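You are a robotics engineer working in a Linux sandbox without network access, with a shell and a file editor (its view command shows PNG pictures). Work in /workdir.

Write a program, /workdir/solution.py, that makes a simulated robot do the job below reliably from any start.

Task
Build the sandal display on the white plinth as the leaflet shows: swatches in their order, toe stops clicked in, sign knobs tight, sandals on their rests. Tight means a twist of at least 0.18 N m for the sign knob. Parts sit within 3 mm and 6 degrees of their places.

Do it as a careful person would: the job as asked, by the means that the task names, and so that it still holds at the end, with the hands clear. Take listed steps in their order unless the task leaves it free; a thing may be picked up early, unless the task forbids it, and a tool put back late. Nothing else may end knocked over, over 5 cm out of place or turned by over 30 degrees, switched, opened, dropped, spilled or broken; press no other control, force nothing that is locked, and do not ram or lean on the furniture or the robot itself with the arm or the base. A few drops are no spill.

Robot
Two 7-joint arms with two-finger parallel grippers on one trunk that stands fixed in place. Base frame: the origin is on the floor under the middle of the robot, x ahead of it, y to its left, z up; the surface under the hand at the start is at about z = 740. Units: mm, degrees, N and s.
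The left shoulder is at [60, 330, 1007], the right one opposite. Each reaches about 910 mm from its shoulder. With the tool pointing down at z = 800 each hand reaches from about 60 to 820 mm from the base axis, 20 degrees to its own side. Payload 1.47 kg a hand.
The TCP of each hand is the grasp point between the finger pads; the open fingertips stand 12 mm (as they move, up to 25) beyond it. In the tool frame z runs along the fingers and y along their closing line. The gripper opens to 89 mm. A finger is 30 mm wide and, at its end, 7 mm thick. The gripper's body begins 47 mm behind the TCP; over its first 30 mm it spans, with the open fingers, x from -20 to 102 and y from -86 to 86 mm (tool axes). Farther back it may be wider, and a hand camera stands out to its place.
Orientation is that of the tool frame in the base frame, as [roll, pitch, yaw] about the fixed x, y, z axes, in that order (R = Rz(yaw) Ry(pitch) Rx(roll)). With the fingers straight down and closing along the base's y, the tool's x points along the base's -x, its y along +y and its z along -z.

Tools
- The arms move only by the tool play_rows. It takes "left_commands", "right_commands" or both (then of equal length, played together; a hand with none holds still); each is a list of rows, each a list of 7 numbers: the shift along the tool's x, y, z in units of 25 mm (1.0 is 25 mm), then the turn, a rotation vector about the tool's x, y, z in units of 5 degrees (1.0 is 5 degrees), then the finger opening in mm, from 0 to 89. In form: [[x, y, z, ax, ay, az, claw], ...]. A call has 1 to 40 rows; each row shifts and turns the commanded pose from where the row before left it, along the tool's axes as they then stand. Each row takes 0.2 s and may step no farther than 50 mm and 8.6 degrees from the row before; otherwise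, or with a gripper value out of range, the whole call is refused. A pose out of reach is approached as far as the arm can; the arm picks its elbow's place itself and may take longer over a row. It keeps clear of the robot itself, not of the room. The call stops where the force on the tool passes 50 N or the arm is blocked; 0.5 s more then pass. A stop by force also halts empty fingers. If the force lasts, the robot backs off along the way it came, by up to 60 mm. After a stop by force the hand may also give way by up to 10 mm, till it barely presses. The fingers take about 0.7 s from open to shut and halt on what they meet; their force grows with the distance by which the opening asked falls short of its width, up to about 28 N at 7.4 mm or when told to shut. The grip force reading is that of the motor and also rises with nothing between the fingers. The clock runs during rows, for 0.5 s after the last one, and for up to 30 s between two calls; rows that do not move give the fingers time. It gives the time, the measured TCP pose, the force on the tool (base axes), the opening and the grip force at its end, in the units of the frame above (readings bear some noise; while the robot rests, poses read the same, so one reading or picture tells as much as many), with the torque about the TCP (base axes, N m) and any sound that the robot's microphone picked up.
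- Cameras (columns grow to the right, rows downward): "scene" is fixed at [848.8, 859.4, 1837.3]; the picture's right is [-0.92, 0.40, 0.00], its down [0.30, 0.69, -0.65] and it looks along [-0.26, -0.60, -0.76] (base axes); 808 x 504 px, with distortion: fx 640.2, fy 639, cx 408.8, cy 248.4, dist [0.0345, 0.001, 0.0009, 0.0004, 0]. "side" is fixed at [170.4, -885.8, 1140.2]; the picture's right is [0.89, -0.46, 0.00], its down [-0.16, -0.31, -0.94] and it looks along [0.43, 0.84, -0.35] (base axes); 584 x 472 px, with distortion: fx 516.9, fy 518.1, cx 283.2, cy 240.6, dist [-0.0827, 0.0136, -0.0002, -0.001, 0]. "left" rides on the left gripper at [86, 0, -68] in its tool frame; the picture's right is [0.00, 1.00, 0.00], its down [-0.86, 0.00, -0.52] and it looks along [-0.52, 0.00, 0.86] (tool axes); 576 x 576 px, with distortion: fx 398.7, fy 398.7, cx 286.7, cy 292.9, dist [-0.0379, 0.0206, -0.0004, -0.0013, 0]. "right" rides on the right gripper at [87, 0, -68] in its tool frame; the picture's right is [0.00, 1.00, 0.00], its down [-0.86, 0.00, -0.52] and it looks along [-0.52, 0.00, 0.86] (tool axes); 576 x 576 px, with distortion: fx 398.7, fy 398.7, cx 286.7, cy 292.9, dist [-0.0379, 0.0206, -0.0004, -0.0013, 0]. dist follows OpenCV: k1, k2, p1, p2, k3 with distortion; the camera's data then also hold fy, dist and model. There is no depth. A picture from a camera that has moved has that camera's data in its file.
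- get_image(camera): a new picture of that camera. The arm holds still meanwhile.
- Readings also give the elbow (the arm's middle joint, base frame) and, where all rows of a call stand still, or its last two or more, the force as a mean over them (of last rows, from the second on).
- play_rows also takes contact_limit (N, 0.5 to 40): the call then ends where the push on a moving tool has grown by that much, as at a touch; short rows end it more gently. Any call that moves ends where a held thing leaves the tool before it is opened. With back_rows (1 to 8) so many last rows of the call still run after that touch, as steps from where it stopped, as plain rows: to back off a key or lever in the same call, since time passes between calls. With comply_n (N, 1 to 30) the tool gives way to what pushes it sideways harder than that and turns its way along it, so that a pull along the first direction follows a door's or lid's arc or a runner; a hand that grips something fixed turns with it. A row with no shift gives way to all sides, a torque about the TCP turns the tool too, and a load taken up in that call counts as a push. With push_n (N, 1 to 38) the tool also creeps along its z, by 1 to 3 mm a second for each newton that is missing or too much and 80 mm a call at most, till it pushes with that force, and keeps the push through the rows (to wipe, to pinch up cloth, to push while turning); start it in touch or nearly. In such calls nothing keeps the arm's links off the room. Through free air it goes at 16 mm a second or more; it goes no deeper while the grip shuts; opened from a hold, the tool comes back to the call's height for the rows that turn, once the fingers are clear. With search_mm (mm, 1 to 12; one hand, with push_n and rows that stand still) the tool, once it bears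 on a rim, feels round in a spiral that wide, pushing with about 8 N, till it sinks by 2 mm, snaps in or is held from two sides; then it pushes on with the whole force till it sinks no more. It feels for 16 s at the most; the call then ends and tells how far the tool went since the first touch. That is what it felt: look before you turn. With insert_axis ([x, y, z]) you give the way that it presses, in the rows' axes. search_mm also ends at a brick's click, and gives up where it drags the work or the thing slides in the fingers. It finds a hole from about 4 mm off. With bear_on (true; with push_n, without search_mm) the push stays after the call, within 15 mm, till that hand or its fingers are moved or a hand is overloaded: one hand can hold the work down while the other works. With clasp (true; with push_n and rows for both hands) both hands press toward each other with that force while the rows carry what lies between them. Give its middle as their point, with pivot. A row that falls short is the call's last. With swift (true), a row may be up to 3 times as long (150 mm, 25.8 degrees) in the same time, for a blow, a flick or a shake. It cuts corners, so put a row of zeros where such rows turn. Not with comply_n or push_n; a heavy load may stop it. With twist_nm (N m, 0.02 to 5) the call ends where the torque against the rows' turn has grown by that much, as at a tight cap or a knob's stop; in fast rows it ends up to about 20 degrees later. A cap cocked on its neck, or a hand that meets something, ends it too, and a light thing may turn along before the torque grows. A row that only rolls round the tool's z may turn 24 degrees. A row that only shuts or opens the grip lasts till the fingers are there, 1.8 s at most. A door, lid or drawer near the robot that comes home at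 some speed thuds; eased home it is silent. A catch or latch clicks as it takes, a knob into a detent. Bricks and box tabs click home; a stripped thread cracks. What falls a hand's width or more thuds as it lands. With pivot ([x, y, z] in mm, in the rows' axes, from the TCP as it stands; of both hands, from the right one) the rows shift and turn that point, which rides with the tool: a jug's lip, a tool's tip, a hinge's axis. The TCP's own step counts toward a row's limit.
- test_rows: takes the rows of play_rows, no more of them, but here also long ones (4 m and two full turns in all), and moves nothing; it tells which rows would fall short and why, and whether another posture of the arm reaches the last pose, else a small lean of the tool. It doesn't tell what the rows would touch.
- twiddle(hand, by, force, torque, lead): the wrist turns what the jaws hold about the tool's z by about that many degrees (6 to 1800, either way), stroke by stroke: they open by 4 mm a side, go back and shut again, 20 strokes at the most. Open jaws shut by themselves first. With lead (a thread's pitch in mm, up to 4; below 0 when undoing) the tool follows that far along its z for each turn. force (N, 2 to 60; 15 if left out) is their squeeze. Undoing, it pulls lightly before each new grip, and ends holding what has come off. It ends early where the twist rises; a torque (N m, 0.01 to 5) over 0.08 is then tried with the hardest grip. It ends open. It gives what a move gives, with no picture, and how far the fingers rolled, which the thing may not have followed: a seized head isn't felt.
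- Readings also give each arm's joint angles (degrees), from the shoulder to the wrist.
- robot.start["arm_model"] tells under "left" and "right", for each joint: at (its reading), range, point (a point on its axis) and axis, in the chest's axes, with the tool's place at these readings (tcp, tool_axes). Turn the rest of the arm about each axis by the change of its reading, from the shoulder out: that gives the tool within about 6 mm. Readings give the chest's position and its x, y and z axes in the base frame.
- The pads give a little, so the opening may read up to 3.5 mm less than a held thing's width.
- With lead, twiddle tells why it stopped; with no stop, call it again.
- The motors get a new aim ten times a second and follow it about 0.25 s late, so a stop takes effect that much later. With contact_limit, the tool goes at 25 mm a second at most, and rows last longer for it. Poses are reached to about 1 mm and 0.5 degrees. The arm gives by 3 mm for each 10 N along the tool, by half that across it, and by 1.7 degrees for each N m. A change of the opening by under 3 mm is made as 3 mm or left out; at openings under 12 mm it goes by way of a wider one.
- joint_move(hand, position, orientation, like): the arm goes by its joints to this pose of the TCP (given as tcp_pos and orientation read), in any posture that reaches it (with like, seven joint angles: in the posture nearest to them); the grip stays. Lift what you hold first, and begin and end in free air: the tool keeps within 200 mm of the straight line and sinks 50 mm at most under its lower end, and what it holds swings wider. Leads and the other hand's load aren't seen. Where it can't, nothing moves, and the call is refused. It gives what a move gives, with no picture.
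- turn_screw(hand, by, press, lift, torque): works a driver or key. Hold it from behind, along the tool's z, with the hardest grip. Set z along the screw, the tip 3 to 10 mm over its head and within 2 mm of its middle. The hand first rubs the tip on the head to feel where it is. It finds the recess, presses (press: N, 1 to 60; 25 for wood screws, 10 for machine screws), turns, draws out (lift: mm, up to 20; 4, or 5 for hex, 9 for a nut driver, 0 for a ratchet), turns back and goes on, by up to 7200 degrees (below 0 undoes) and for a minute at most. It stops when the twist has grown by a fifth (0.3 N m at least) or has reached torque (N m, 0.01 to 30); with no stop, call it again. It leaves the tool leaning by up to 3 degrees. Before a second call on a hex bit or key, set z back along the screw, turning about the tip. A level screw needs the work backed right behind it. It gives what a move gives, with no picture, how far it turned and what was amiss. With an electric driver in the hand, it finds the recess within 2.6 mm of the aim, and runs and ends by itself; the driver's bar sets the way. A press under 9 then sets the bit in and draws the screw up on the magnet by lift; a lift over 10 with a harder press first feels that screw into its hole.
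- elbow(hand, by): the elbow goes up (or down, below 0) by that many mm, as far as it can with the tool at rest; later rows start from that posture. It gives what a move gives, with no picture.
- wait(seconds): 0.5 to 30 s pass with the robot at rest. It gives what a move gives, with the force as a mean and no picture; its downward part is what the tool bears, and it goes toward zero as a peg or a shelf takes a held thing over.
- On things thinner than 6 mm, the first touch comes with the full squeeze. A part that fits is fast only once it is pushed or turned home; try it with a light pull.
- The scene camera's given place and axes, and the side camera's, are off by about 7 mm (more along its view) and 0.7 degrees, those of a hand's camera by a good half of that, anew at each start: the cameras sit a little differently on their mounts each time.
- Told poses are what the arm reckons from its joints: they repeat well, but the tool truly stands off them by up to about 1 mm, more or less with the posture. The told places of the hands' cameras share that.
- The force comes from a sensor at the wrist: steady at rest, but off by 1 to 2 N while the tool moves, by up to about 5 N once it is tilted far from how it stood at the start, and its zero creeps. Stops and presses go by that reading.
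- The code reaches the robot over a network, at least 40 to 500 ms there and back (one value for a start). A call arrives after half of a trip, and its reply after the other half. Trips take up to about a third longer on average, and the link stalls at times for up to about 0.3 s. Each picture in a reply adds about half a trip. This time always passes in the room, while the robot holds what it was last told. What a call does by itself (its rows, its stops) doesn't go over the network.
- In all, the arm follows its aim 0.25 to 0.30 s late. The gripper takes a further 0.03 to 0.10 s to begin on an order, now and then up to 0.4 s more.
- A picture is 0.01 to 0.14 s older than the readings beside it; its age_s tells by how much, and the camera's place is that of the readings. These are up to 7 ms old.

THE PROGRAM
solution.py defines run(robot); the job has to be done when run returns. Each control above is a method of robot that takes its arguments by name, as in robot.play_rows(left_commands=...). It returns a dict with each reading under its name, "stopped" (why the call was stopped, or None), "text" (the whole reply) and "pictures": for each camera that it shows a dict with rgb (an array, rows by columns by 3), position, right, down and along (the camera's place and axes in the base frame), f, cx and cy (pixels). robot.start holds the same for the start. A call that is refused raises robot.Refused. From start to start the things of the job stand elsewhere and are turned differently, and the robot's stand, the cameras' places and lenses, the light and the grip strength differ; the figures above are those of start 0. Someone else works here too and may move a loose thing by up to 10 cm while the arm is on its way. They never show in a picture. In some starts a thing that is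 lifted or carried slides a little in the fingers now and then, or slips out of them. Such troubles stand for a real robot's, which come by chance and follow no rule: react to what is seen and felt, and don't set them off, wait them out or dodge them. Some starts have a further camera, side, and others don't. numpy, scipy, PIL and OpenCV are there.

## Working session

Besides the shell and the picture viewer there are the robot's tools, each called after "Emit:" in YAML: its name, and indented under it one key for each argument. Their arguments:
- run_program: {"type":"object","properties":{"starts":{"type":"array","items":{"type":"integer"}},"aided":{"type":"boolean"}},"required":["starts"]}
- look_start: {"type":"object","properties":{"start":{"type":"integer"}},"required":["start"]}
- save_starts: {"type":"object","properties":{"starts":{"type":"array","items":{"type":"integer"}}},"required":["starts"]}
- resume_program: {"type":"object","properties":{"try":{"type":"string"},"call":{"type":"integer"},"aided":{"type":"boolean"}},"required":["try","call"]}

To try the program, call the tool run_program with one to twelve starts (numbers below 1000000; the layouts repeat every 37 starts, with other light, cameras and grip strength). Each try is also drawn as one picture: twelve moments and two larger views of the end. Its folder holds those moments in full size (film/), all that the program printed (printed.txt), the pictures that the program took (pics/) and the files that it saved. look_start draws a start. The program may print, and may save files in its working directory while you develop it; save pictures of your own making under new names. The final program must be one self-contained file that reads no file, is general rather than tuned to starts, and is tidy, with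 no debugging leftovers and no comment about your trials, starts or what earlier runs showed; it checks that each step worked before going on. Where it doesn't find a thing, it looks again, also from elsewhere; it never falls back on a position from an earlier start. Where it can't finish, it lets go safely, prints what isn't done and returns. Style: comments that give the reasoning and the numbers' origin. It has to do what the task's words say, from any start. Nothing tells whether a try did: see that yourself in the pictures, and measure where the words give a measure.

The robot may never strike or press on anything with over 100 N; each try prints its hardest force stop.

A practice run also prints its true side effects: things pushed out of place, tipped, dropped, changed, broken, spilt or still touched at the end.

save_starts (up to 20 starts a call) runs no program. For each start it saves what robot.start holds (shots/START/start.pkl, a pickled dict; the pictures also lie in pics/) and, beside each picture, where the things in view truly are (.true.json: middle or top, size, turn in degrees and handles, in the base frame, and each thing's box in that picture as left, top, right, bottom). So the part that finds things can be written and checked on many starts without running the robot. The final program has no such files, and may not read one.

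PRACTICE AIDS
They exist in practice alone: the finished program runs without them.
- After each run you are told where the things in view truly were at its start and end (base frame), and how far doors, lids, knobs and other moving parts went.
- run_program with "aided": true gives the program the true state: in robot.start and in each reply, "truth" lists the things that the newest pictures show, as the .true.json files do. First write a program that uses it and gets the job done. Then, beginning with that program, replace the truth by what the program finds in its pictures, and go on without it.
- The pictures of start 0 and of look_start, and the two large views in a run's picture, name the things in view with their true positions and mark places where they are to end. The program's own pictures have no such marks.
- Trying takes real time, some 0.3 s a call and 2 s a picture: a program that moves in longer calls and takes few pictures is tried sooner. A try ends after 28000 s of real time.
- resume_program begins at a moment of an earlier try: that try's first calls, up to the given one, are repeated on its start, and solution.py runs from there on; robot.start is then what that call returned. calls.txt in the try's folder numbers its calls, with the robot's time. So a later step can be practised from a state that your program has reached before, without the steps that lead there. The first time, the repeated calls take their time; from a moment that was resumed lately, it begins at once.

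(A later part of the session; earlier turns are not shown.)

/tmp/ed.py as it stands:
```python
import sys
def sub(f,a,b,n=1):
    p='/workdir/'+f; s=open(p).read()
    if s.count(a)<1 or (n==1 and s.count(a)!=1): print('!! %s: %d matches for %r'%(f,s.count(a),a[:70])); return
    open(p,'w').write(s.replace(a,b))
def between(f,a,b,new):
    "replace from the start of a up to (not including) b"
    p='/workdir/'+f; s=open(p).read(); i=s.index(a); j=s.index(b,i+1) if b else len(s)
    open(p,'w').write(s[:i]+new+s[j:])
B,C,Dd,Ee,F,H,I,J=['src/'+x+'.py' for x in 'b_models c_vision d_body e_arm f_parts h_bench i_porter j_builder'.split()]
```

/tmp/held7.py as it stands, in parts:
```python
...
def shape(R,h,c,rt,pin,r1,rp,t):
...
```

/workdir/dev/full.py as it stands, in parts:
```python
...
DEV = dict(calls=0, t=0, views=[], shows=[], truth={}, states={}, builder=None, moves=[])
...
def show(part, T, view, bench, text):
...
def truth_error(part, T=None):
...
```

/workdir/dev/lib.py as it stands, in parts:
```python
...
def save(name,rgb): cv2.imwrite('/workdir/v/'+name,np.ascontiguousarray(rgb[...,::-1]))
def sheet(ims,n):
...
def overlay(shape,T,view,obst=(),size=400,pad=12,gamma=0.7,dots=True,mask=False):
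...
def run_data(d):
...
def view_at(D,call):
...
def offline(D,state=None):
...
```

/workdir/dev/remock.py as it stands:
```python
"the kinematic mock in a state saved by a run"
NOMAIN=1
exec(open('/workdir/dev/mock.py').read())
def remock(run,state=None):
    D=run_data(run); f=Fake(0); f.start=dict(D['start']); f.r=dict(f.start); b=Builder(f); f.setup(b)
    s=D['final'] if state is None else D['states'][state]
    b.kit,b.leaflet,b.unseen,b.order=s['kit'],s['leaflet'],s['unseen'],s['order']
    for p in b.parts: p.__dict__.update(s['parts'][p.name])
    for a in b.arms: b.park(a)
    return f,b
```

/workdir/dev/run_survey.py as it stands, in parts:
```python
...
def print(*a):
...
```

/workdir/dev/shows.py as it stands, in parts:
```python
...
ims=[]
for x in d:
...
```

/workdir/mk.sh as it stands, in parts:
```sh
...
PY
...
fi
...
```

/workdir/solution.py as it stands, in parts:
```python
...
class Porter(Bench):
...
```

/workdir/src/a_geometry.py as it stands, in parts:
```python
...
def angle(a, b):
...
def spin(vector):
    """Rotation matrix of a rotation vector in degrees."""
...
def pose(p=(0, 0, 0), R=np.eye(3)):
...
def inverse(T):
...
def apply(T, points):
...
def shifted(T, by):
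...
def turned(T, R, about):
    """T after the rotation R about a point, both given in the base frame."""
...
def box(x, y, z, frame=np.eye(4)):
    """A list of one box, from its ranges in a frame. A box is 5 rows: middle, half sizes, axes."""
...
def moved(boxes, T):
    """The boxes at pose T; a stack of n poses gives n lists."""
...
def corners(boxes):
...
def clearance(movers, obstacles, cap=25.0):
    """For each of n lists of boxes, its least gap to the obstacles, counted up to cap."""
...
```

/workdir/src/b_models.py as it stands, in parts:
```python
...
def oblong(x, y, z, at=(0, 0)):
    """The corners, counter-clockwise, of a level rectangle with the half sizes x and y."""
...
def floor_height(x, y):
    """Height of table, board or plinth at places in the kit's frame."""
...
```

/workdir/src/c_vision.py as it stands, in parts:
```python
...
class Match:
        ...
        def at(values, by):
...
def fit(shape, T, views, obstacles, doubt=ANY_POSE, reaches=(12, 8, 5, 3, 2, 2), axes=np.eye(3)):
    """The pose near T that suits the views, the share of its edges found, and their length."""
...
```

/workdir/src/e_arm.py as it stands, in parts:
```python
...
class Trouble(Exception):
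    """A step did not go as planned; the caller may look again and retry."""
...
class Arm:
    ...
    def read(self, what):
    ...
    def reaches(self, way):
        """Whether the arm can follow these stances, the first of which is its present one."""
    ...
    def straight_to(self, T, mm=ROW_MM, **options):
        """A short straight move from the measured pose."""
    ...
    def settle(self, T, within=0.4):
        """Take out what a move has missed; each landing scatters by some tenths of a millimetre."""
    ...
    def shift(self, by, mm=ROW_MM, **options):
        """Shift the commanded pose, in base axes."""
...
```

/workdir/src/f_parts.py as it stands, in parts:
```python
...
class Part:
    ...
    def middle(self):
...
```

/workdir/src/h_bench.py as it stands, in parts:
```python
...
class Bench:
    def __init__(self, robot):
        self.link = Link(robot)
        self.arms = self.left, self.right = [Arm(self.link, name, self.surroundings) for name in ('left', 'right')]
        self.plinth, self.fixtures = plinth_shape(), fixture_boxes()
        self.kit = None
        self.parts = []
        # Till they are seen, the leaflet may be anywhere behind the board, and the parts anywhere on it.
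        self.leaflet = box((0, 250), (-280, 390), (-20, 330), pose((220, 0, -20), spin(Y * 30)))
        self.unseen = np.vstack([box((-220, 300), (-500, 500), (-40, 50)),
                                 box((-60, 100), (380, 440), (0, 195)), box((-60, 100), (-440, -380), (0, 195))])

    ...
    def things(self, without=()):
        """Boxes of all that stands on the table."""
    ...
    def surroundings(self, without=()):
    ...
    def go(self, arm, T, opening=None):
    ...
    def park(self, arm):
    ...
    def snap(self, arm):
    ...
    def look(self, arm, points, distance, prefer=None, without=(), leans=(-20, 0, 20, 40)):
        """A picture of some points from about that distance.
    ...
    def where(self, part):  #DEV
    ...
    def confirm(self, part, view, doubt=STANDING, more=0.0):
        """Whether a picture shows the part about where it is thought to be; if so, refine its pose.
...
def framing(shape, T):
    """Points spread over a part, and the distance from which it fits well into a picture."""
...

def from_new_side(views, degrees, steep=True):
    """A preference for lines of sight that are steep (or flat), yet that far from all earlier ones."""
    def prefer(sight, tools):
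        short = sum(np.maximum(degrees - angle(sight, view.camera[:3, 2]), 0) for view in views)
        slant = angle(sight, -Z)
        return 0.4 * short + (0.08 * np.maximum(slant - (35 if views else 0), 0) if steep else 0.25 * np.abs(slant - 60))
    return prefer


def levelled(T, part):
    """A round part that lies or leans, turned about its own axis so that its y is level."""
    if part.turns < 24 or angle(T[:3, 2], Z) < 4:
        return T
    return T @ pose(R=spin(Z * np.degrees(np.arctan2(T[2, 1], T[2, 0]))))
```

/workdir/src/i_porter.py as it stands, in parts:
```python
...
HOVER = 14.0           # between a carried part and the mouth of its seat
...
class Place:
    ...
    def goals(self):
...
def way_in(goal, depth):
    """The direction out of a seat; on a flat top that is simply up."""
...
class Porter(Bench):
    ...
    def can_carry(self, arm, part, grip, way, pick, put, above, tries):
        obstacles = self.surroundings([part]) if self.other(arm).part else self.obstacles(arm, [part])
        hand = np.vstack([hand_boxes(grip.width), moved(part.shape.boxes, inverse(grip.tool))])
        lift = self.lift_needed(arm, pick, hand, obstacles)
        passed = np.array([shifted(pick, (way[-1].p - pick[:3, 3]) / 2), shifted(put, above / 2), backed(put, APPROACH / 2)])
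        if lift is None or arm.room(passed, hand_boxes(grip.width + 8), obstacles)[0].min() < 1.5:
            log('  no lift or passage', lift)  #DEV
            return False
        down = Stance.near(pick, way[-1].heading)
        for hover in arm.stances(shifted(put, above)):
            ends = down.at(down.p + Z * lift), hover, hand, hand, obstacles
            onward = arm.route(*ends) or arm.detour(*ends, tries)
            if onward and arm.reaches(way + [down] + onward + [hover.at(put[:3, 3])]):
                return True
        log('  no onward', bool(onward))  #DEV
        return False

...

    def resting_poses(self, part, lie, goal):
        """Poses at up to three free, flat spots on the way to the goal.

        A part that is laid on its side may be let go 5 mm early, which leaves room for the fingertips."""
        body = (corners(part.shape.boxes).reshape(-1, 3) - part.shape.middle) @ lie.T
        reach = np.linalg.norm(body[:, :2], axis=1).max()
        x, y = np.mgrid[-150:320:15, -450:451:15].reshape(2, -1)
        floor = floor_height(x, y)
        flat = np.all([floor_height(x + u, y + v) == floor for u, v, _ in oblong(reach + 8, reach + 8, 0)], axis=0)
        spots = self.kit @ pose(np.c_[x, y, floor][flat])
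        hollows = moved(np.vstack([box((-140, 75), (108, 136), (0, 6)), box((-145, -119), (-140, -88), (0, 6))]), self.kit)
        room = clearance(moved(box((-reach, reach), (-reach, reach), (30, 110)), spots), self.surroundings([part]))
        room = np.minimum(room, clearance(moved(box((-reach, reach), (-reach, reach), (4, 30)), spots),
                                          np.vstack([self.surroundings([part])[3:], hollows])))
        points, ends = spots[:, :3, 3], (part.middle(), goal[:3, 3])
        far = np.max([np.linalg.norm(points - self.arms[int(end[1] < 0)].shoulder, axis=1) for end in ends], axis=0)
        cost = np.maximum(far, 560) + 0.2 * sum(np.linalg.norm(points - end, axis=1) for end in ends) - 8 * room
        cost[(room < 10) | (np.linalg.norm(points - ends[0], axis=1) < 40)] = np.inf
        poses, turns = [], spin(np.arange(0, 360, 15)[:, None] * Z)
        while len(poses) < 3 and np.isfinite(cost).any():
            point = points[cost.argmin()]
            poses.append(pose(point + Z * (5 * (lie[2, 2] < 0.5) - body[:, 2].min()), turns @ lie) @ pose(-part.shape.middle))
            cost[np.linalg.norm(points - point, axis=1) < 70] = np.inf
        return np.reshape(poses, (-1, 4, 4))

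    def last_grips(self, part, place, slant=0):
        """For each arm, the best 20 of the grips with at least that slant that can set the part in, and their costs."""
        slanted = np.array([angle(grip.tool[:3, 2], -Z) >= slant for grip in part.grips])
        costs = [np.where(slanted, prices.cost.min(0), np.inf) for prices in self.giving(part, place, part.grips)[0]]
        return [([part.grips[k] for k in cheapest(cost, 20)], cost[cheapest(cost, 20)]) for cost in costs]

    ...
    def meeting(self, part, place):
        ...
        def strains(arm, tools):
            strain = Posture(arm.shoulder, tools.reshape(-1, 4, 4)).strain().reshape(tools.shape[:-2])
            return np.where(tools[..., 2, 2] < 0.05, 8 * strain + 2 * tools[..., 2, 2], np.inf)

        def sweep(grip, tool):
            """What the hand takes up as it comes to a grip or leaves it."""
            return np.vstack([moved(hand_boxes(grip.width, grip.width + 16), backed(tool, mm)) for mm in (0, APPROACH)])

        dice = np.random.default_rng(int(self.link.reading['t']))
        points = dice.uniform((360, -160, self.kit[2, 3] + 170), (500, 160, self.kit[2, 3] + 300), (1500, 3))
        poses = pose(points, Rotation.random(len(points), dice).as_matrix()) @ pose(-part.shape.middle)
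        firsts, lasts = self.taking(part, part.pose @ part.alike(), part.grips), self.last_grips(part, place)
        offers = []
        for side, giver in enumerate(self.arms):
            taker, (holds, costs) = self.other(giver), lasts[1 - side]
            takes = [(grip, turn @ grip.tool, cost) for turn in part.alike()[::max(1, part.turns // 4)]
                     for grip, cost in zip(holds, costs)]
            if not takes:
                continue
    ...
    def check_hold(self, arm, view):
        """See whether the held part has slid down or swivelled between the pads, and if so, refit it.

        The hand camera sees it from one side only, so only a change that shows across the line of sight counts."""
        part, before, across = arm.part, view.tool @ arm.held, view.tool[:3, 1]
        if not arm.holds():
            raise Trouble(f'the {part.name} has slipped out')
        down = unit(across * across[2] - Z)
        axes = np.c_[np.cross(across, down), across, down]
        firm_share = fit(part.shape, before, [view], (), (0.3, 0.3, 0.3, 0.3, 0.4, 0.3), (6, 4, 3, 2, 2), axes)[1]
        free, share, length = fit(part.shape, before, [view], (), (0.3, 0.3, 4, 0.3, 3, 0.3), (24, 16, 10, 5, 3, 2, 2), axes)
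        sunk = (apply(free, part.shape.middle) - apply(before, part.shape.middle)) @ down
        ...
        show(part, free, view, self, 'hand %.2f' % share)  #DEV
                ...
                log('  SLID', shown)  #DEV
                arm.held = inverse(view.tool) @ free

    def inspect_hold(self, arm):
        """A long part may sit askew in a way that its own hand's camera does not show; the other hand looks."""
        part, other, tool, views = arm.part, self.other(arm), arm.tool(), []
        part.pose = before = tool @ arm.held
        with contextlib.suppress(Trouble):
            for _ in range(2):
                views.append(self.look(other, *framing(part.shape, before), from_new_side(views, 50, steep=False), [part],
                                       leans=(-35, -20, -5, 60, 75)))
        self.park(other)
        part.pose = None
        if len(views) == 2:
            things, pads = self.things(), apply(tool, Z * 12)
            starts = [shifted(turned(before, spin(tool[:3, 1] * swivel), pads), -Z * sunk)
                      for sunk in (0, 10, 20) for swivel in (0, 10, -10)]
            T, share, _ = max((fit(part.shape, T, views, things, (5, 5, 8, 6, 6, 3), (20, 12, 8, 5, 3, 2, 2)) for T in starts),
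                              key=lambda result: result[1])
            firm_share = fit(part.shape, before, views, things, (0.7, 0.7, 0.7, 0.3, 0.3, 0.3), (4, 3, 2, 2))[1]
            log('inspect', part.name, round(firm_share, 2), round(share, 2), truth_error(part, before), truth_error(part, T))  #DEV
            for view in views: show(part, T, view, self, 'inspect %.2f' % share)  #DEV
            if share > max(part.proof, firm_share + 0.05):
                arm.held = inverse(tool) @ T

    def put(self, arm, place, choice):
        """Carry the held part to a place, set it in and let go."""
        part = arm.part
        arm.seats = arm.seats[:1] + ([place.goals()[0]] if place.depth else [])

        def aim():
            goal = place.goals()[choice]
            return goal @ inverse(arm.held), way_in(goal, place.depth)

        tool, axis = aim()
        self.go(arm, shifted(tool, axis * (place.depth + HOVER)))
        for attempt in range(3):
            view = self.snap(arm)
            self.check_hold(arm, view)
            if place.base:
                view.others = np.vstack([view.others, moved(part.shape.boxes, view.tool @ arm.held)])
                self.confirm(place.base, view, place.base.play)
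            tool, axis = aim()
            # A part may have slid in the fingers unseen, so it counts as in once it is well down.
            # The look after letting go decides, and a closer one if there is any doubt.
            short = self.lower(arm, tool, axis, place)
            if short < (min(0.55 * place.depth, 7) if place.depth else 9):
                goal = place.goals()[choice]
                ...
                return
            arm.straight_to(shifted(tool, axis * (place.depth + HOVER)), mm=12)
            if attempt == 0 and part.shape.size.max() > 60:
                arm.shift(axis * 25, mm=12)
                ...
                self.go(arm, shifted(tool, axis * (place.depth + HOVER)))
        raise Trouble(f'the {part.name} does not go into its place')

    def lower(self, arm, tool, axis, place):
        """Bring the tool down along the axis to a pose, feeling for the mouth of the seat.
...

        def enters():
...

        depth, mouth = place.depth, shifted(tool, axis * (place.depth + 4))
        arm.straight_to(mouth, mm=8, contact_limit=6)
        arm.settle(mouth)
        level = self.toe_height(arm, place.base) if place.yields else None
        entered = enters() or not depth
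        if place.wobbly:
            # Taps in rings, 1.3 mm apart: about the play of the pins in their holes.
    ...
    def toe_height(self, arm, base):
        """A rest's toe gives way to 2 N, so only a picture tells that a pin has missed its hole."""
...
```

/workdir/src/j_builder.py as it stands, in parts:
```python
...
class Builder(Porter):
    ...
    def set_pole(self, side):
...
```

View /workdir/v/a.png

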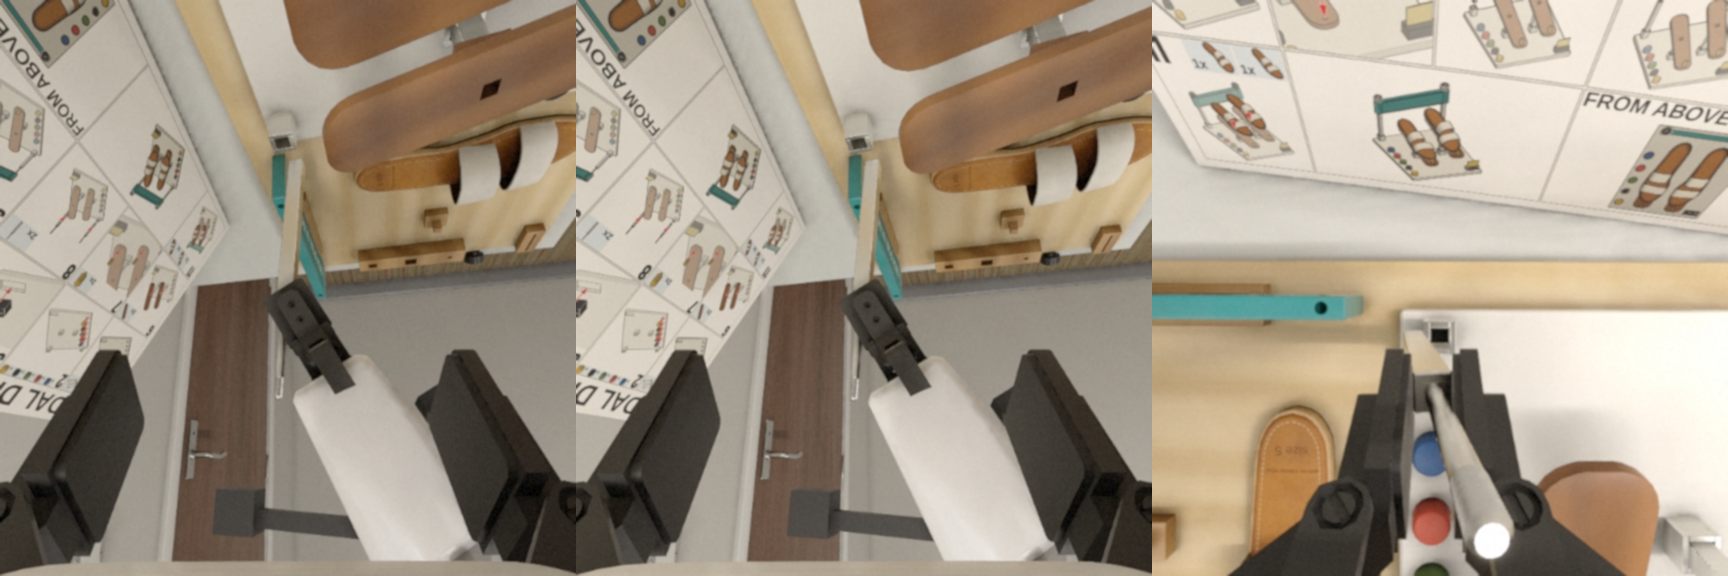

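View /workdir/v/s.png

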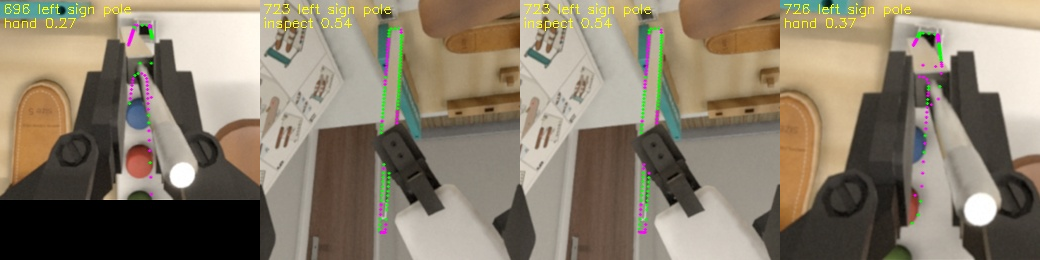

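```bash
cd /workdir; grep -h "in hand" runs/03[0-2]*/log.txt | sed -E 's/.*in hand (left |right |short |long |blue |red |green |black |yellow )?([a-z ]+) ([0-9.]+) ([0-9.]+) .*/\2:\3/' | python -c "
import sys,collections
d=collections.defaultdict(list)
for l in sys.stdin: k,v=l.strip().split(':'); d[k].append(float(v))
for k,v in d.items(): v.sort(); print(k,len(v),v[:14],v[len(v)//2])"
cat > /tmp/t9.py <<'EOF'
exec(open('/workdir/dev/lib.py').read())
D=run_data('033_start272'); b=offline(D,14); part=b.poles[1]; part.pose=None
own=view_at(D,696); oth=view_at(D,718)
held=[v for v in D['views'] if v['call']==696][0]['held'][1]
# the holder's tool at call 718
m=[m for m in D['moves'] if m[0]<=718][-1][3]
tool=shifted(pose(m['left_tcp_pos'],Rotation.from_euler('xyz',m['left_orientation'],degrees=True).as_matrix()),own.seat.offset)
mo=tool@inverse(own.tool); own.camera=mo@own.camera; own.eye=own.camera[:3,3]; own.tool=tool
before=tool@held; views=[own,oth]; things=b.things(); pads=apply(tool,Z*12)
c=corners(part.shape.boxes).reshape(-1,3); mid=(c.min(0)+c.max(0))/2
R=[]
for sunk,sw,ac in itertools.product((0,10,20),(0,10,-10),(0,6,-6)):
    T0=shifted(turned(before,spin(tool[:3,1]*sw+np.cross(tool[:3,1],Z)*ac),pads),-Z*sunk)
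    T,share,l=fit(part.shape,T0,views,things,(5,5,8,6,6,3),(20,12,8,5,3,2,2))
    R.append((share,sunk,sw,ac,apply(T,mid)-(730,217,905),T[:3,2],l,T))
for r in sorted(R,key=lambda r:-r[0])[:10]: print(round(r[0],2),*r[1:-1])
print(fit(part.shape, before, views, things, (0.7, 0.7, 0.7, 0.3, 0.3, 0.3), (4, 3, 2, 2))[1])
T=max(R,key=lambda r:r[0])[-1]
save('a.png',sheet([overlay(part.shape,T,v,things,500,40) for v in views],2))
EOF
python /tmp/t9.py
```

```text
0.62 10 0 -6 [-1.13  0.1  -1.55] [ 0.02 -0.12  0.99] 642.4018649012743
0.61 20 0 -6 [-1.22 -0.02 -1.64] [ 0.02 -0.11  0.99] 639.2815065362228
0.57 0 0 -6 [ 0.88 -1.97 21.78] [ 0.04 -0.11  0.99] 688.9549844565521
0.49 0 0 0 [ 2.74  0.23 24.23] [ 0.04 -0.07  1.  ] 798.6698539919241
0.43 20 10 -6 [ 0.99 -0.06 -8.01] [-0.11 -0.13  0.98] 587.2362133258107
0.43 20 -10 6 [-1.9  -7.99 -4.01] [0.16 0.15 0.98] 731.0781202351017
0.41 20 0 0 [-1.42 -4.3   1.01] [0.04 0.   1.  ] 917.3977516649514
0.41 10 0 0 [-1.28 -4.58  4.05] [0.04 0.   1.  ] 861.9449962927251
0.39 10 -10 0 [-0.1   0.09  2.52] [ 0.13 -0.03  0.99] 724.1882177896387
0.38 10 10 -6 [ 0.16 -1.19  1.55] [-0.1  -0.13  0.99] 538.8293708510679
0.2837111449981794Traceback (most recent call last):
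  File "<string>", line 4, in <module>
    for l in sys.stdin: k,v=l.strip().split(':'); d[k].append(float(v))
                        ^^^
ValueError: not enough values to unpack (expected 2, got 1)
```

```bash
cd /workdir; grep -h "in hand" runs/03[0-2]*/log.txt | python -c "
import sys,collections,re
d=collections.defaultdict(list)
for l in sys.stdin:
    m=re.search(r'in hand ([a-z ]+) ([0-9.]+) ([0-9.]+)',l)
    if m: d[m[1].split()[-1]].append(float(m[2]))
for k,v in d.items(): v.sort(); print(k,len(v),v[:14],v[len(v)//2])"
```

```text
swatch 87 [0.14, 0.26, 0.26, 0.27, 0.31, 0.31, 0.32, 0.33, 0.35, 0.38, 0.4, 0.43, 0.47, 0.47] 0.66
holder 15 [0.46, 0.47, 0.51, 0.52, 0.56, 0.57, 0.63, 0.64, 0.66, 0.66, 0.68, 0.68, 0.73, 0.73] 0.64
ticket 11 [0.41, 0.59, 0.62, 0.7, 0.7, 0.72, 0.72, 0.73, 0.73, 0.74, 0.76] 0.72
post 22 [0.39, 0.47, 0.53, 0.53, 0.55, 0.57, 0.58, 0.6, 0.6, 0.62, 0.63, 0.63, 0.64, 0.65] 0.63
rest 22 [0.01, 0.04, 0.26, 0.52, 0.59, 0.6, 0.62, 0.65, 0.65, 0.67, 0.67, 0.67, 0.67, 0.68] 0.67
pole 24 [0.15, 0.18, 0.2, 0.2, 0.27, 0.29, 0.3, 0.36, 0.51, 0.53, 0.54, 0.56, 0.57, 0.58] 0.57
sign 14 [0.0, 0.01, 0.02, 0.03, 0.33, 0.68, 0.85, 0.87, 0.91, 0.93, 0.93, 0.93, 0.94, 0.94] 0.87
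knob 25 [0.21, 0.23, 0.38, 0.39, 0.44, 0.47, 0.47, 0.48, 0.48, 0.51, 0.51, 0.51, 0.54, 0.57] 0.54
sandal 20 [0.09, 0.09, 0.1, 0.1, 0.1, 0.1, 0.1, 0.11, 0.11, 0.12, 0.12, 0.15, 0.16, 0.17] 0.12
stop 14 [0.45, 0.54, 0.57, 0.58, 0.6, 0.6, 0.62, 0.66, 0.66, 0.67, 0.69, 0.7, 0.7, 0.7] 0.66
```

```bash
cd /workdir; cat > /tmp/e9.py <<'EOF'
exec(open('/tmp/ed.py').read())
between(H,'def from_new_side(views, degrees, steep=True):','def levelled(','''def from_new_side(views, degrees):
    """A preference for lines of sight that are steep, yet that far from all earlier ones."""
    def prefer(sight, tools):
        short = sum(np.maximum(degrees - angle(sight, view.camera[:3, 2]), 0) for view in views)
        return 0.4 * short + 0.08 * np.maximum(angle(sight, -Z) - (35 if views else 0), 0)
    return prefer


''')
between(I,'    def inspect_hold(self, arm):','            # A part may have slid in the fingers unseen','''    def inspect_hold(self, arm):
        """Find out how a long part sits in the hand, with a second picture from the other hand, taken side on."""
        arm.shift(Z * 25, mm=12)
        part, other, tool, views = arm.part, self.other(arm), arm.tool(), [self.snap(arm)]
        across, before = tool[:3, 1], tool @ arm.held

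        def side_on(sight, tools):
            return 0.3 * np.minimum(angle(sight, across - 0.6 * Z), angle(sight, -across - 0.6 * Z))

        part.pose = before
        with contextlib.suppress(Trouble):
            views.append(self.look(other, *framing(part.shape, before), side_on, [part], leans=(-35, -20, -5, 60, 75)))
        with contextlib.suppress(Trouble):
            self.park(other)
        part.pose, pads, things = None, apply(tool, Z * 12), self.things([part])
        starts = [shifted(turned(before, spin(across * swivel + np.cross(across, Z) * cant), pads), -Z * sunk)
                  for sunk, swivel, cant in itertools.product((0, 8, 16, 24), (0, 10, -10), (0, 6, -6))]
        T, share, _ = max((fit(part.shape, T, views, things, (5, 5, 8, 6, 6, 3), (20, 12, 8, 5, 3, 2, 2)) for T in starts),
                          key=lambda result: result[1])
        firm_share = fit(part.shape, before, views, things, (0.7, 0.7, 0.7, 0.3, 0.3, 0.3), (4, 3, 2, 2))[1]
        log('inspect', part.name, round(firm_share, 2), round(share, 2), truth_error(part, before), truth_error(part, T))  #DEV
        for view in views: show(part, T, view, self, 'inspect %.2f' % share)  #DEV
        if len(views) == 2 and share > max(part.proof, firm_share + 0.08):
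            arm.held = inverse(tool) @ T

    def put(self, arm, place, choice):
        """Carry the held part to a place, set it in and let go."""
        part = arm.part
        arm.seats = arm.seats[:1] + ([place.goals()[0]] if place.depth else [])

        def aim():
            goal = place.goals()[choice]
            return goal @ inverse(arm.held), way_in(goal, place.depth)

        def hover():
            tool, axis = aim()
            return shifted(tool, axis * (place.depth + HOVER))

        self.go(arm, hover())
        for attempt in range(3):
            view = self.snap(arm)
            doubtful = not self.check_hold(arm, view) or attempt == 1
            if place.base:
                view.others = np.vstack([view.others, moved(part.shape.boxes, view.tool @ arm.held)])
                self.confirm(place.base, view, place.base.play)
            if doubtful and place.depth and part.shape.size.max() > 60:
                self.inspect_hold(arm)
                self.go(arm, hover())
''')
between(I,'''            short = self.lower(arm, tool, axis, place)
''','''            if short < (min(0.55''','''            short = self.lower(arm, *aim(), place)
''')
between(I,'''            arm.straight_to(shifted(tool, axis * (place.depth + HOVER)), mm=12)
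''','''        raise Trouble(f'the {part.name} does not go into its place')''','''            arm.straight_to(hover(), mm=12)
''')
sub(I,'''        The hand camera sees it from one side only, so only a change that shows across the line of sight counts."""''',
'''        The hand camera sees it from one side only, so only a change that shows across the line of sight
        counts. Returns whether the picture bears out how the part is thought to sit."""''')
sub(I,'''                arm.held = inverse(view.tool) @ free

''','''                arm.held = inverse(view.tool) @ free
                return True
        return firm_share > 0.36

''')
sub(I,'''        depth, mouth = place.depth, shifted(tool, axis * (place.depth + 4))
        arm.straight_to(mouth, mm=8, contact_limit=6)
        arm.settle(mouth)
        level = self.toe_height(arm, place.base) if place.yields else None
        entered = enters() or not depth
''','''        def allow_for_slide():
            """A touch above the mouth is on its rim: the part has slid down in the fingers by so much."""
            slid = short() - depth
            if slid > 1:
                log('  slid by touch', slid)  #DEV
                arm.held = shifted(arm.held, -slid * axis @ tool[:3, :3])
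                tool[:3, 3] += slid * axis

        depth = place.depth
        if arm.straight_to(shifted(tool, axis * (depth + 4)), mm=8, contact_limit=6)['stopped']:
            allow_for_slide()
        arm.settle(shifted(tool, axis * (depth + 4)))
        level = self.toe_height(arm, place.base) if place.yields else None
        entered = enters() or not depth
        allow_for_slide()
''')
sub(I,'''            if onward and arm.reaches(way + [down] + onward + [hover.at(put[:3, 3])]):
                return True
''','''            # While the other hand still holds the part, test_rows would find that arm in the way.
            if onward and arm.reaches(way + [down] + ([] if self.other(arm).part else onward + [hover.at(put[:3, 3])])):
                return True
''')
between(I,'    def resting_poses(self','    def last_grips(','''    def resting_poses(self, part, lie, goal):
        """Poses of all headings at up to three free, flat spots on the way to the goal.

        A part that is laid on its side may be let go 5 mm early, which leaves room for the fingertips."""
        body = (corners(part.shape.boxes).reshape(-1, 3) - part.shape.middle) @ lie.T
        long, wide = np.abs(body[:, :2]).max(0)
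        x, y = np.mgrid[-150:320:15, -450:451:15].reshape(2, -1)
        floor, turns = floor_height(x, y), spin(np.arange(0, 360, 15)[:, None] * Z)
        rim = np.vstack([oblong(long * share + 8, wide + 8, 0) for share in (0.5, 1)]) @ np.swapaxes(turns, 1, 2)
        flat = (floor_height(x[:, None, None] + rim[..., 0], y[:, None, None] + rim[..., 1]) == floor[:, None, None]).all(2)
        spots = self.kit @ pose(np.c_[x, y, floor][:, None], turns)
        hollows = moved(np.vstack([box((-140, 75), (108, 136), (0, 6)), box((-145, -119), (-140, -88), (0, 6))]), self.kit)
        around, room = self.surroundings([part]), np.zeros(flat.shape)
        room[flat] = np.minimum(*(clearance(moved(box((-long, long), (-wide, wide), heights), spots[flat]), obstacles)
                                  for heights, obstacles in (((30, 110), around), ((4, 30), np.vstack([around[3:], hollows])))))
        points, ends = spots[:, 0, :3, 3], (part.middle(), goal[:3, 3])
        far = np.max([np.linalg.norm(points - self.arms[int(end[1] < 0)].shoulder, axis=1) for end in ends], axis=0)
        away = [np.linalg.norm(points - end, axis=1) for end in ends]
        cost = np.where(away[0] > 40, np.maximum(far, 560) + 0.2 * sum(away), np.inf)[:, None] - np.where(room > 10, 8 * room, -np.inf)
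        poses = []
        for _ in range(3):
            apart = np.linalg.norm(points - points[cost.min(1).argmin()], axis=1)[:, None]
            near = np.where(apart < 35, cost, np.inf)
            poses += [spots[i, k] for k, i in enumerate(near.argmin(0)) if np.isfinite(near[i, k])]
            cost = np.where(apart < 70, np.inf, cost)
        return np.reshape(poses, (-1, 4, 4)) @ pose(Z * (5 * (lie[2, 2] < 0.5) - body[:, 2].min()), lie) @ pose(-part.shape.middle)

''')
sub(I,'''        dice = np.random.default_rng(int(self.link.reading['t']))
        points = dice.uniform''','''        points = self.dice.uniform''')
sub(I,'Rotation.random(len(points), dice)','Rotation.random(len(points), self.dice)')
sub(H,'''        self.parts = []
        # Till''','''        self.parts = []
        self.dice = np.random.default_rng(0)
        # Till''')
EOF
python /tmp/e9.py; cat > /tmp/t10.py <<'EOF'
exec(open('/workdir/dev/remock.py').read())
import time
def log(*a): print(*a)
f,b=remock('033_start272'); p=b.poles[1]; p.sure=True
t=time.time(); R=b.resting_poses(p,spin(Y*90),b.kit@pose((138,118,0))); print(len(R),time.time()-t)
for T in R[::4]: print(apply(inverse(b.kit)@T,p.shape.middle).round(),T[:3,2])
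b.check_plinth=lambda:np.eye(4)
b.set_pole(1)
print(time.time()-t)
EOF
python /tmp/t10.py | cut -c1-170
```

```text
10 0.1905984878540039
[-45. 285.  -5.] [ 1. -0. -0.]
[-30.  -0.  11.] [ 1. -0. -0.]
[-15. 360.  -5.] [-1.  0.  0.]
miss left sign pole 77.0 -72.0 90.6 
plan left sign pole left 27.0 grip 12 [-23.96   0.   118.72] 102 open 28.0 headings 5 -4 way True
gripped left sign pole 0.0 12 
  touch -6.0 of 0.0 [ 0.  0. -6.] [-0.2  0.5  0.2]
  seated -6.0 [ 0.  0. -6.] [-0.2  0.5  0.2]
miss left sign pole 306.1 -107.7 90.0 
plan left sign pole left 11.5 grip 12 [-23.02   0.   120.73] 65 open 20.0 headings 3 -19 way True
gripped left sign pole 0.0 12 Traceback (most recent call last):
  File "/tmp/t10.py", line 8, in <module>
    b.set_pole(1)
    ~~~~~~~~~~^^^
  File "/workdir/src/j_builder.py", line 208, in set_pole
    self.bring(self.poles[side], self.on_plinth(self.poles[side], POLE_X, side * POLE_Y, 0, 27, wobbly=True))
    ~~~~~~~~~~^^^^^^^^^^^^^^^^^^^^^^^^^^^^^^^^^^^^^^^^^^^^^^^^^^^^^^^^^^^^^^^^^^^^^^^^^^^^^^^^^^^^^^^^^^^^^^^
  File "/workdir/src/i_porter.py", line 528, in bring
    self.put(errand.arm, errand.place, errand.choice)
    ~~~~~~~~^^^^^^^^^^^^^^^^^^^^^^^^^^^^^^^^^^^^^^^^^
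  File "/workdir/src/i_porter.py", line 405, in put
    self.inspect_hold(arm)
    ~~~~~~~~~~~~~~~~~^^^^^
  File "/workdir/src/i_porter.py", line 376, in inspect_hold
    T, share, _ = max((fit(part.shape, T, views, things, (5, 5, 8, 6, 6, 3), (20, 12, 8, 5, 3, 2, 2)) for T in starts),
                  ~~~^^^^^^^^^^^^^^^^^^^^^^^^^^^^^^^^^^^^^^^^^^^^^^^^^^^^^^^^^^^^^^^^^^^^^^^^^^^^^^^^^^^^^^^^^^^^^^^^^^
                      key=lambda result: result[1])
                      ^^^^^^^^^^^^^^^^^^^^^^^^^^^^^
  File "/workdir/src/i_porter.py", line 376, in <genexpr>
    T, share, _ = max((fit(part.shape, T, views, things, (5, 5, 8, 6, 6, 3), (20, 12, 8, 5, 3, 2, 2)) for T in starts),
                       ~~~^^^^^^^^^^^^^^^^^^^^^^^^^^^^^^^^^^^^^^^^^^^^^^^^^^^^^^^^^^^^^^^^^^^^^^^^^^^
  File "/workdir/src/c_vision.py", line 233, in fit
    obstacles = [between(view.eye, apply(T, shape.middle), shape.size.max(), obstacles) for view in views]
                         ^^^^^^^^
AttributeError: 'V' object has no attribute 'eye'
```

```bash
cd /workdir; grep -n "check_hold" dev/mock.py; sed -i 's/b.check_hold=lambda \*a:None/b.check_hold=lambda *a:True/' dev/mock.py; grep -n "check_hold" dev/mock.py | cut -c1-300; ./mk.sh dev 15 032_start272 14
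```

```text
44:Porter.check_hold=lambda s,*a:None
44:Porter.check_hold=lambda s,*a:None
resume at call 675
3004 solution.py
```

Emit:
resume_program:
  try: "032_start272"
  call: 675
  aided: true

```text
start 272: the program ran to its end; ended at 1062 s after 34 calls; force stops 0; side effects: none; picture: runs/034_start272/film.png
truly, at the start (base frame, mm): yellow leather swatch middle [706.0, -378.0, 753.0], turned 178.0 degrees; black leather swatch middle [761.0, -240.0, 761.0], turned -174.0 degrees; green leather swatch middle [797.0, -184.0, 756.0], turned 173.0 degrees; red leather swatch middle [819.0, -347.0, 753.0], turned -92.0 degrees; blue leather swatch middle [718.0, -95.0, 761.0], turned 114.0 degrees; ticket holder middle [443.0, -296.0, 762.0], turned 29.0 degrees; display ticket middle [453.0, 502.0, 773.0], turned -90.0 degrees; short post middle [615.0, 505.0, 787.0], turned 90.0 degrees; shoe rest middle [564.0, 420.0, 781.0], turned -180.0 degrees; sign pole middle [670.0, 505.0, 853.0], turned 90.0 degrees; chalk two-strap sandal middle [565.0, 315.0, 774.0], turned -180.0 degrees; long post middle [615.0, -315.0, 802.0], turned 90.0 degrees; shoe rest middle [564.0, -230.0, 781.0], turned -180.0 degrees; sign pole middle [670.0, -315.0, 853.0], turned 90.0 degrees; chalk two-strap sandal middle [565.0, -125.0, 774.0], turned -180.0 degrees; display sign middle [753.0, 400.0, 777.0], turned -90.0 degrees
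truly, at the end (base frame, mm): yellow leather swatch middle [471.0, 218.0, 769.0], turned -161.0 degrees; black leather swatch middle [516.0, 218.0, 769.0], turned -166.0 degrees; green leather swatch middle [562.0, 218.0, 769.0], turned -96.0 degrees; red leather swatch middle [608.0, 218.0, 769.0], turned 155.0 degrees; blue leather swatch middle [654.0, 218.0, 769.0], turned 122.0 degrees; ticket holder middle [463.0, -19.0, 770.0], turned 90.0 degrees; display ticket middle [464.0, -19.0, 793.0], turned -90.0 degrees; short post middle [594.0, 145.0, 802.0], turned 90.0 degrees; shoe rest middle [572.0, 145.0, 839.0], turned 180.0 degrees; sign pole middle [735.0, 213.0, 867.0], turned 90.0 degrees; chalk two-strap sandal middle [566.0, 315.0, 774.0], turned 180.0 degrees; long post middle [594.0, 45.0, 817.0], turned 90.0 degrees; shoe rest middle [571.0, 46.0, 869.0], turned 180.0 degrees; sign pole middle [670.0, -315.0, 853.0], turned 90.0 degrees; chalk two-strap sandal middle [566.0, -125.0, 774.0], turned 180.0 degrees; display sign middle [753.0, 400.0, 777.0], turned -90.0 degrees
DONE cpu 4 t 1062 calls 709
```

```bash
cd /workdir; cut -c1-230 runs/034_start272/log.txt | head -60;  python dev/shows.py 034_start272 690 760
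```

```text
 675    0 ===== 14 left sign pole
 682 1024 plinth 0.72 [ 0.6 -0.4  0. ] -0.07
 682 1024 miss left sign pole 299.2 -14.2 0.0 {err [-0.2  0.2 -0.2] tilt 0/0 yaw -0/90}
 683 1024 plan left sign pole left 4.9 grip 12 [-12.7   0.  132. ] 30 open 28.0 headings -15 8 way True
 688 1036 confirm left sign pole 0.56 225.3 [0.2 1.1 0. ] [ 0.4  0.1 -0.3]
 691 1041 gripped left sign pole 12.0 12 {err [ 0.2  0.5 -0.2] tilt 0/0 yaw -0/90}
 695 1045 in hand left sign pole 0.63 0.64 309 sunk -2.3 1.1 {err [-0.1 -0.2 -0.9] tilt 0/0 yaw 0/90} {err [-0.2 -0.5  1.3] tilt 1/0 yaw 0/90}
 700 1052   touch 24.2 of 27 [ 0.4  0.1 24.2] [ 0.4  0.4 -0.1]
 705 1057   touch 20.3 of 27 [ 1.3  0.1 20.3] [-0.1  0.3 -0.1]
 706 1059   seated -0.2 [ 1.6 -0.2 -0.2] [-1.5  0.4  3.5]
 709 1062 confirm left sign pole 0.57 222.72 [-0.6  1.8  0.1] [0.7 0.5 0.2]
 709 1062 miss left sign pole 0.7 0.0 0.9 {err [-1.5  0.7  0.1] tilt 1/0 yaw 0/90}
2
```

```bash
cd /workdir; sed -i 's/^Porter.check_hold=lambda s,\*a:None/Porter.check_hold=lambda s,*a:True/' dev/mock.py; cat >> dev/full.py <<'EOF'
# practice errors: CORRUPT maps a part's name to how the belief about its hold is falsified after the pick
CORRUPT = {}
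_pick = Porter.pick
def corrupt_pick(self, errand):
    _pick(self, errand); arm = errand.arm
    if errand.part.name in CORRUPT:
        sunk, swivel, cant = CORRUPT.pop(errand.part.name); tool = arm.tool(); a = tool[:3, 1]
        arm.held = inverse(tool) @ shifted(turned(tool @ arm.held, spin(a * swivel + np.cross(a, Z) * cant), apply(tool, Z * 12)), Z * sunk); log('CORRUPTED')
Porter.pick = corrupt_pick
EOF
./mk.sh dev 17 032_start272 14; echo "CORRUPT={'left sign pole':(15,3,6),'right sign pole':(7,0,0),'sign':(5,4,0)}" >> solution.py
```

```text
resume at call 675
3013 solution.py
```

Emit:
resume_program:
  try: "032_start272"
  call: 675
  aided: true

```text
start 272: the program ran to its end; ended at 1235 s after 140 calls; force stops 0; side effects: none; picture: runs/035_start272/film.png
truly, at the start (base frame, mm): yellow leather swatch middle [706.0, -378.0, 753.0], turned 178.0 degrees; black leather swatch middle [761.0, -240.0, 761.0], turned -174.0 degrees; green leather swatch middle [797.0, -184.0, 756.0], turned 173.0 degrees; red leather swatch middle [819.0, -347.0, 753.0], turned -92.0 degrees; blue leather swatch middle [718.0, -95.0, 761.0], turned 114.0 degrees; ticket holder middle [443.0, -296.0, 762.0], turned 29.0 degrees; display ticket middle [453.0, 502.0, 773.0], turned -90.0 degrees; short post middle [615.0, 505.0, 787.0], turned 90.0 degrees; shoe rest middle [564.0, 420.0, 781.0], turned -180.0 degrees; sign pole middle [670.0, 505.0, 853.0], turned 90.0 degrees; chalk two-strap sandal middle [565.0, 315.0, 774.0], turned -180.0 degrees; long post middle [615.0, -315.0, 802.0], turned 90.0 degrees; shoe rest middle [564.0, -230.0, 781.0], turned -180.0 degrees; sign pole middle [670.0, -315.0, 853.0], turned 90.0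 degrees; chalk two-strap sandal middle [565.0, -125.0, 774.0], turned -180.0 degrees; display sign middle [753.0, 400.0, 777.0], turned -90.0 degrees
truly, at the end (base frame, mm): yellow leather swatch middle [471.0, 218.0, 769.0], turned -161.0 degrees; black leather swatch middle [516.0, 218.0, 769.0], turned -166.0 degrees; green leather swatch middle [562.0, 218.0, 769.0], turned -96.0 degrees; red leather swatch middle [608.0, 218.0, 769.0], turned 155.0 degrees; blue leather swatch middle [654.0, 218.0, 769.0], turned 122.0 degrees; ticket holder middle [462.0, -19.0, 770.0], turned 90.0 degrees; display ticket middle [460.0, -19.0, 793.0], turned -90.0 degrees; short post middle [594.0, 145.0, 802.0], turned 90.0 degrees; shoe rest middle [572.0, 145.0, 839.0], turned 180.0 degrees; sign pole middle [734.0, 212.0, 867.0], turned 90.0 degrees; chalk two-strap sandal middle [566.0, 315.0, 774.0], turned 180.0 degrees; long post middle [593.0, 45.0, 817.0], turned 90.0 degrees; shoe rest middle [570.0, 45.0, 869.0], turned 180.0 degrees; sign pole middle [733.0, -24.0, 867.0], turned 180.0 degrees; chalk two-strap sandal middle [566.0, -125.0, 774.0], turned 180.0 degrees; display sign middle [735.0, 94.0, 928.0], turned 90.0 degrees
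DONE cpu 12 t 1235 calls 815
```

```bash
cd /workdir; cut -c1-230 runs/035_start272/log.txt | head -70;  python dev/shows.py 035_start272 690 900
```

```text
 675    0 ===== 14 left sign pole
 682 1024 plinth 0.72 [ 0.6 -0.4  0. ] -0.07
 682 1024 miss left sign pole 299.2 -14.2 0.0 {err [-0.2  0.2 -0.2] tilt 0/0 yaw -0/90}
 683 1024 plan left sign pole left 4.9 grip 12 [-12.7   0.  132. ] 30 open 28.0 headings -15 8 way True
 688 1035 confirm left sign pole 0.65 217.6 [ 1.  -1.   0.1] [-0.2 -0.1  0.5]
 691 1040 gripped left sign pole 12.0 12 {err [ 0.5 -0.5 -0.2] tilt 0/0 yaw 1/90}
 692 1041 CORRUPTED
 695 1044 in hand left sign pole 0.08 0.22 237 sunk 10.5 0.8 {err [ 2.4 -3.8 14.9] tilt 0/7 yaw -0/89} {err [ 2.6 -2.5  4.4] tilt 1/7 yaw -0/89}
 702 1055 inspect left sign pole 0.21 0.61 {err [ 1.3 -4.9 15. ] tilt 0/7 yaw -0/89} {err [-1.9 -0.7 -1.2] tilt 7/7 yaw -1/89}
 709 1064   touch 24.8 of 27 [ 1.1 -0.5 24.8] [0.1 0.5 1. ]
 714 1070   touch 23.9 of 27 [ 1.9 -0.  23.9] [0.4 0.7 0.2]
 715 1072   seated -1.2 [ 1.7 -0.4 -1.2] [0.6 2.  2.1]
 718 1075 confirm left sign pole 0.53 285.32 [ 0.5 -1.5  0. ] [-0.3  0.1 -0.3]
 718 1075 miss left sign pole 1.2 0.0 0.4 {err [-0.2 -0.8  0. ] tilt 0/0 yaw -0/90}
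 718 1075 ===== 15 right sign pole
 725 1084 plinth 0.7 [ 0.5 -0.2  0. ] -0.01
 725 1084 miss right sign pole 299.2 -13.7 0.0 {err [-0.6  0.2  0.5] tilt 0/0 yaw -0/90}
 729 1092 plan right sign pole right 9.5 grip 12 [-12.7   0.  132. ] 30 open 28.0 headings -110 -14 way True
 733 1098 confirm right sign pole 0.56 216.98 [1.6 1.8 0. ] [ 0.4 -0.1 -0.1]
 737 1104 gripped right sign pole 12.0 12 {err [0.8 1.2 0.5] tilt 0/0 yaw -90/90}
 738 1105 CORRUPTED
 741 1109 in hand right sign pole 0.53 0.56 171 sunk -6.6 0.6 {err [-0.5  1.1  7.1] tilt 0/0 yaw 0/-180} {err [-0.7  1.1 13.7] tilt 0/0 yaw -0/-180}
 745 1115   touch 20.5 of 27 [ 0.  -0.2 20.5] [ 0.   0.1 -0.4]
 747 1134     > play_rows  ['the right tool went since the first touch: [-0.8, -0.4, -0.2]']
 747 1134   seated 7.1 [-0.9 -0.4  7.1] [2.1 1.2 6.2]
 749 1135 in hand right sign pole 0.39 0.72 216 sunk -0.5 2.3 {err [-0.9  0.9  6.5] tilt 1/1 yaw 0/-180} {err [-0.9  0.5  7. ] tilt 1/1 yaw 0/-180}
 757 1146 inspect right sign pole 0.33 0.68 {err [0.2 1.1 7.5] tilt 1/1 yaw 0/-180} {err [-0.4  1.3  5.1] tilt 1/1 yaw 1/-180}
 764 1156   touch 21.1 of 27 [ 0.5  0.  21.1] [-1.1  0.6 -1.2]
 765 1158   seated 4.9 [0.6 0.1 4.9] [0.2 0.5 0.3]
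 774 1169 examine right sign pole [('right sign pole', 0.61, 0)]
 774 1169 doubles [131.  64.]
 774 1169 located right sign pole (array([ 139.1, -118.9,  102.5]), 0.1, -3.2, '{err [0.6 0.3 0.3] tilt 0/0 yaw -3/180}')
 774 1169 miss right sign pole 1.1 0.0 3.2 {err [0.6 0.3 0.3] tilt 0/0 yaw -3/180}
 774 1169 ===== 16 sign
 783 1182 examine sign [('sign', 0.8, 1), ('sign', 0.79, 1), ('sign', 0.61, 1), ('sign', 0.37, 79)]
 783 1182 doubles [974. 701.]
 783 1182 located sign (array([158.9, 305. ,  12.8]), 1.5, 0.1, '{err [0.7 0.1 0.1] tilt 1/0 yaw 0/-90}')
 783 1182 miss sign 340.4 -150.0 1.5 {err [0.7 0.1 0.1] tilt 1/0 yaw 0/-90}
 784 1182 plan sign left 23.3 grip 14 [-0.   9.4 58. ] 38 open 30.0 headings 115 -108 way True
 789 1194 confirm sign 0.87 1193.26 [0.  0.1 0.1] [-0.   0.1 -0.1]
 794 1201 gripped sign 14.0 14 {err [0.7 0.2 0.2] tilt 1/0 yaw 0/-90}
 795 1202 CORRUPTED
 800 1213 in hand sign 0.4 0.82 755 sunk 3.9 -4.7 {err [-0.8 -2.1  9. ] tilt 0/1 yaw 180/90} {err [-0.8 -2.   5.1] tilt 5/1 yaw 180/90}
 800 1213   SLID 5.29
 805 1219   touch 64.1 of 70.5 [-0.2 -0.2 64.1] [-0.2  0.2 -0.8]
 806 1223   seated 5.9 [-0.1 -0.4  5.9] [ 0.   0.4 -0.3]
 815 1235 examine sign [('sign', 0.81, 1)]
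 815 1235 doubles [1241.  903.]
 815 1235 located sign (array([139.8,  -0.9, 163.1]), 0.8, 179.7, '{err [-0.6  0.3 -0.3] tilt 1/0 yaw 180/90}')
 815 1235 miss sign 1.7 0.6 0.8 {err [-0.6  0.3 -0.3] tilt 1/0 yaw 180/90}
17
```

```bash
cd /workdir; cat /tmp/tr.py; python /tmp/tr.py 035_start272 "display ticket"; for s in 281 283 293 294 277 272; do echo == $s; python /tmp/tr.py 032_start$s "display ticket"; done
```

```text
exec(open('/workdir/dev/lib.py').read())
D=run_data(sys.argv[1]); key=sys.argv[2]; last={}
for v in D['views']:
    for t in v['truth'] or []:
        if key in t['name']:
            c=np.array(t['centre']); k=t['name']
            if all(np.linalg.norm(c-p)>1.5 for p in last.get(k,[])[-2:]):
                print(v['call'],v['hand'],k,c,round(t['yaw']),round(t['tilt'])); last.setdefault(k,[]).append(c)
678 left display ticket [464. -19. 793.] -90 1
749 right display ticket [460. -19. 793.] -90 7
== 281
5 left display ticket [303. 502. 773.] -90 3
267 left display ticket [315. -17. 817.] -89 2
276 left display ticket [314. -18. 793.] -89 7
== 283
6 left display ticket [403. 402. 773.] -90 3
322 left display ticket [ 417. -120.  815.] -90 2
332 left display ticket [ 415. -120.  793.] -90 7
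== 293
6 left display ticket [403. 402. 773.] -90 3
340 left display ticket [ 414. -119.  819.] -90 1
350 left display ticket [ 414. -119.  793.] -90 3
== 294
5 left display ticket [453. 352. 773.] -90 3
329 left display ticket [ 467. -168.  816.] -90 2
340 left display ticket [ 464. -168.  793.] -90 5
== 277
6 left display ticket [403. 402. 773.] -90 3
342 left display ticket [ 415. -118.  819.] -90 2
350 left display ticket [ 414. -120.  793.] -90 4
== 272
5 left display ticket [453. 502. 773.] -90 3
457 left display ticket [464. -20. 819.] -90 2
466 left display ticket [463. -19. 793.] -90 1
```

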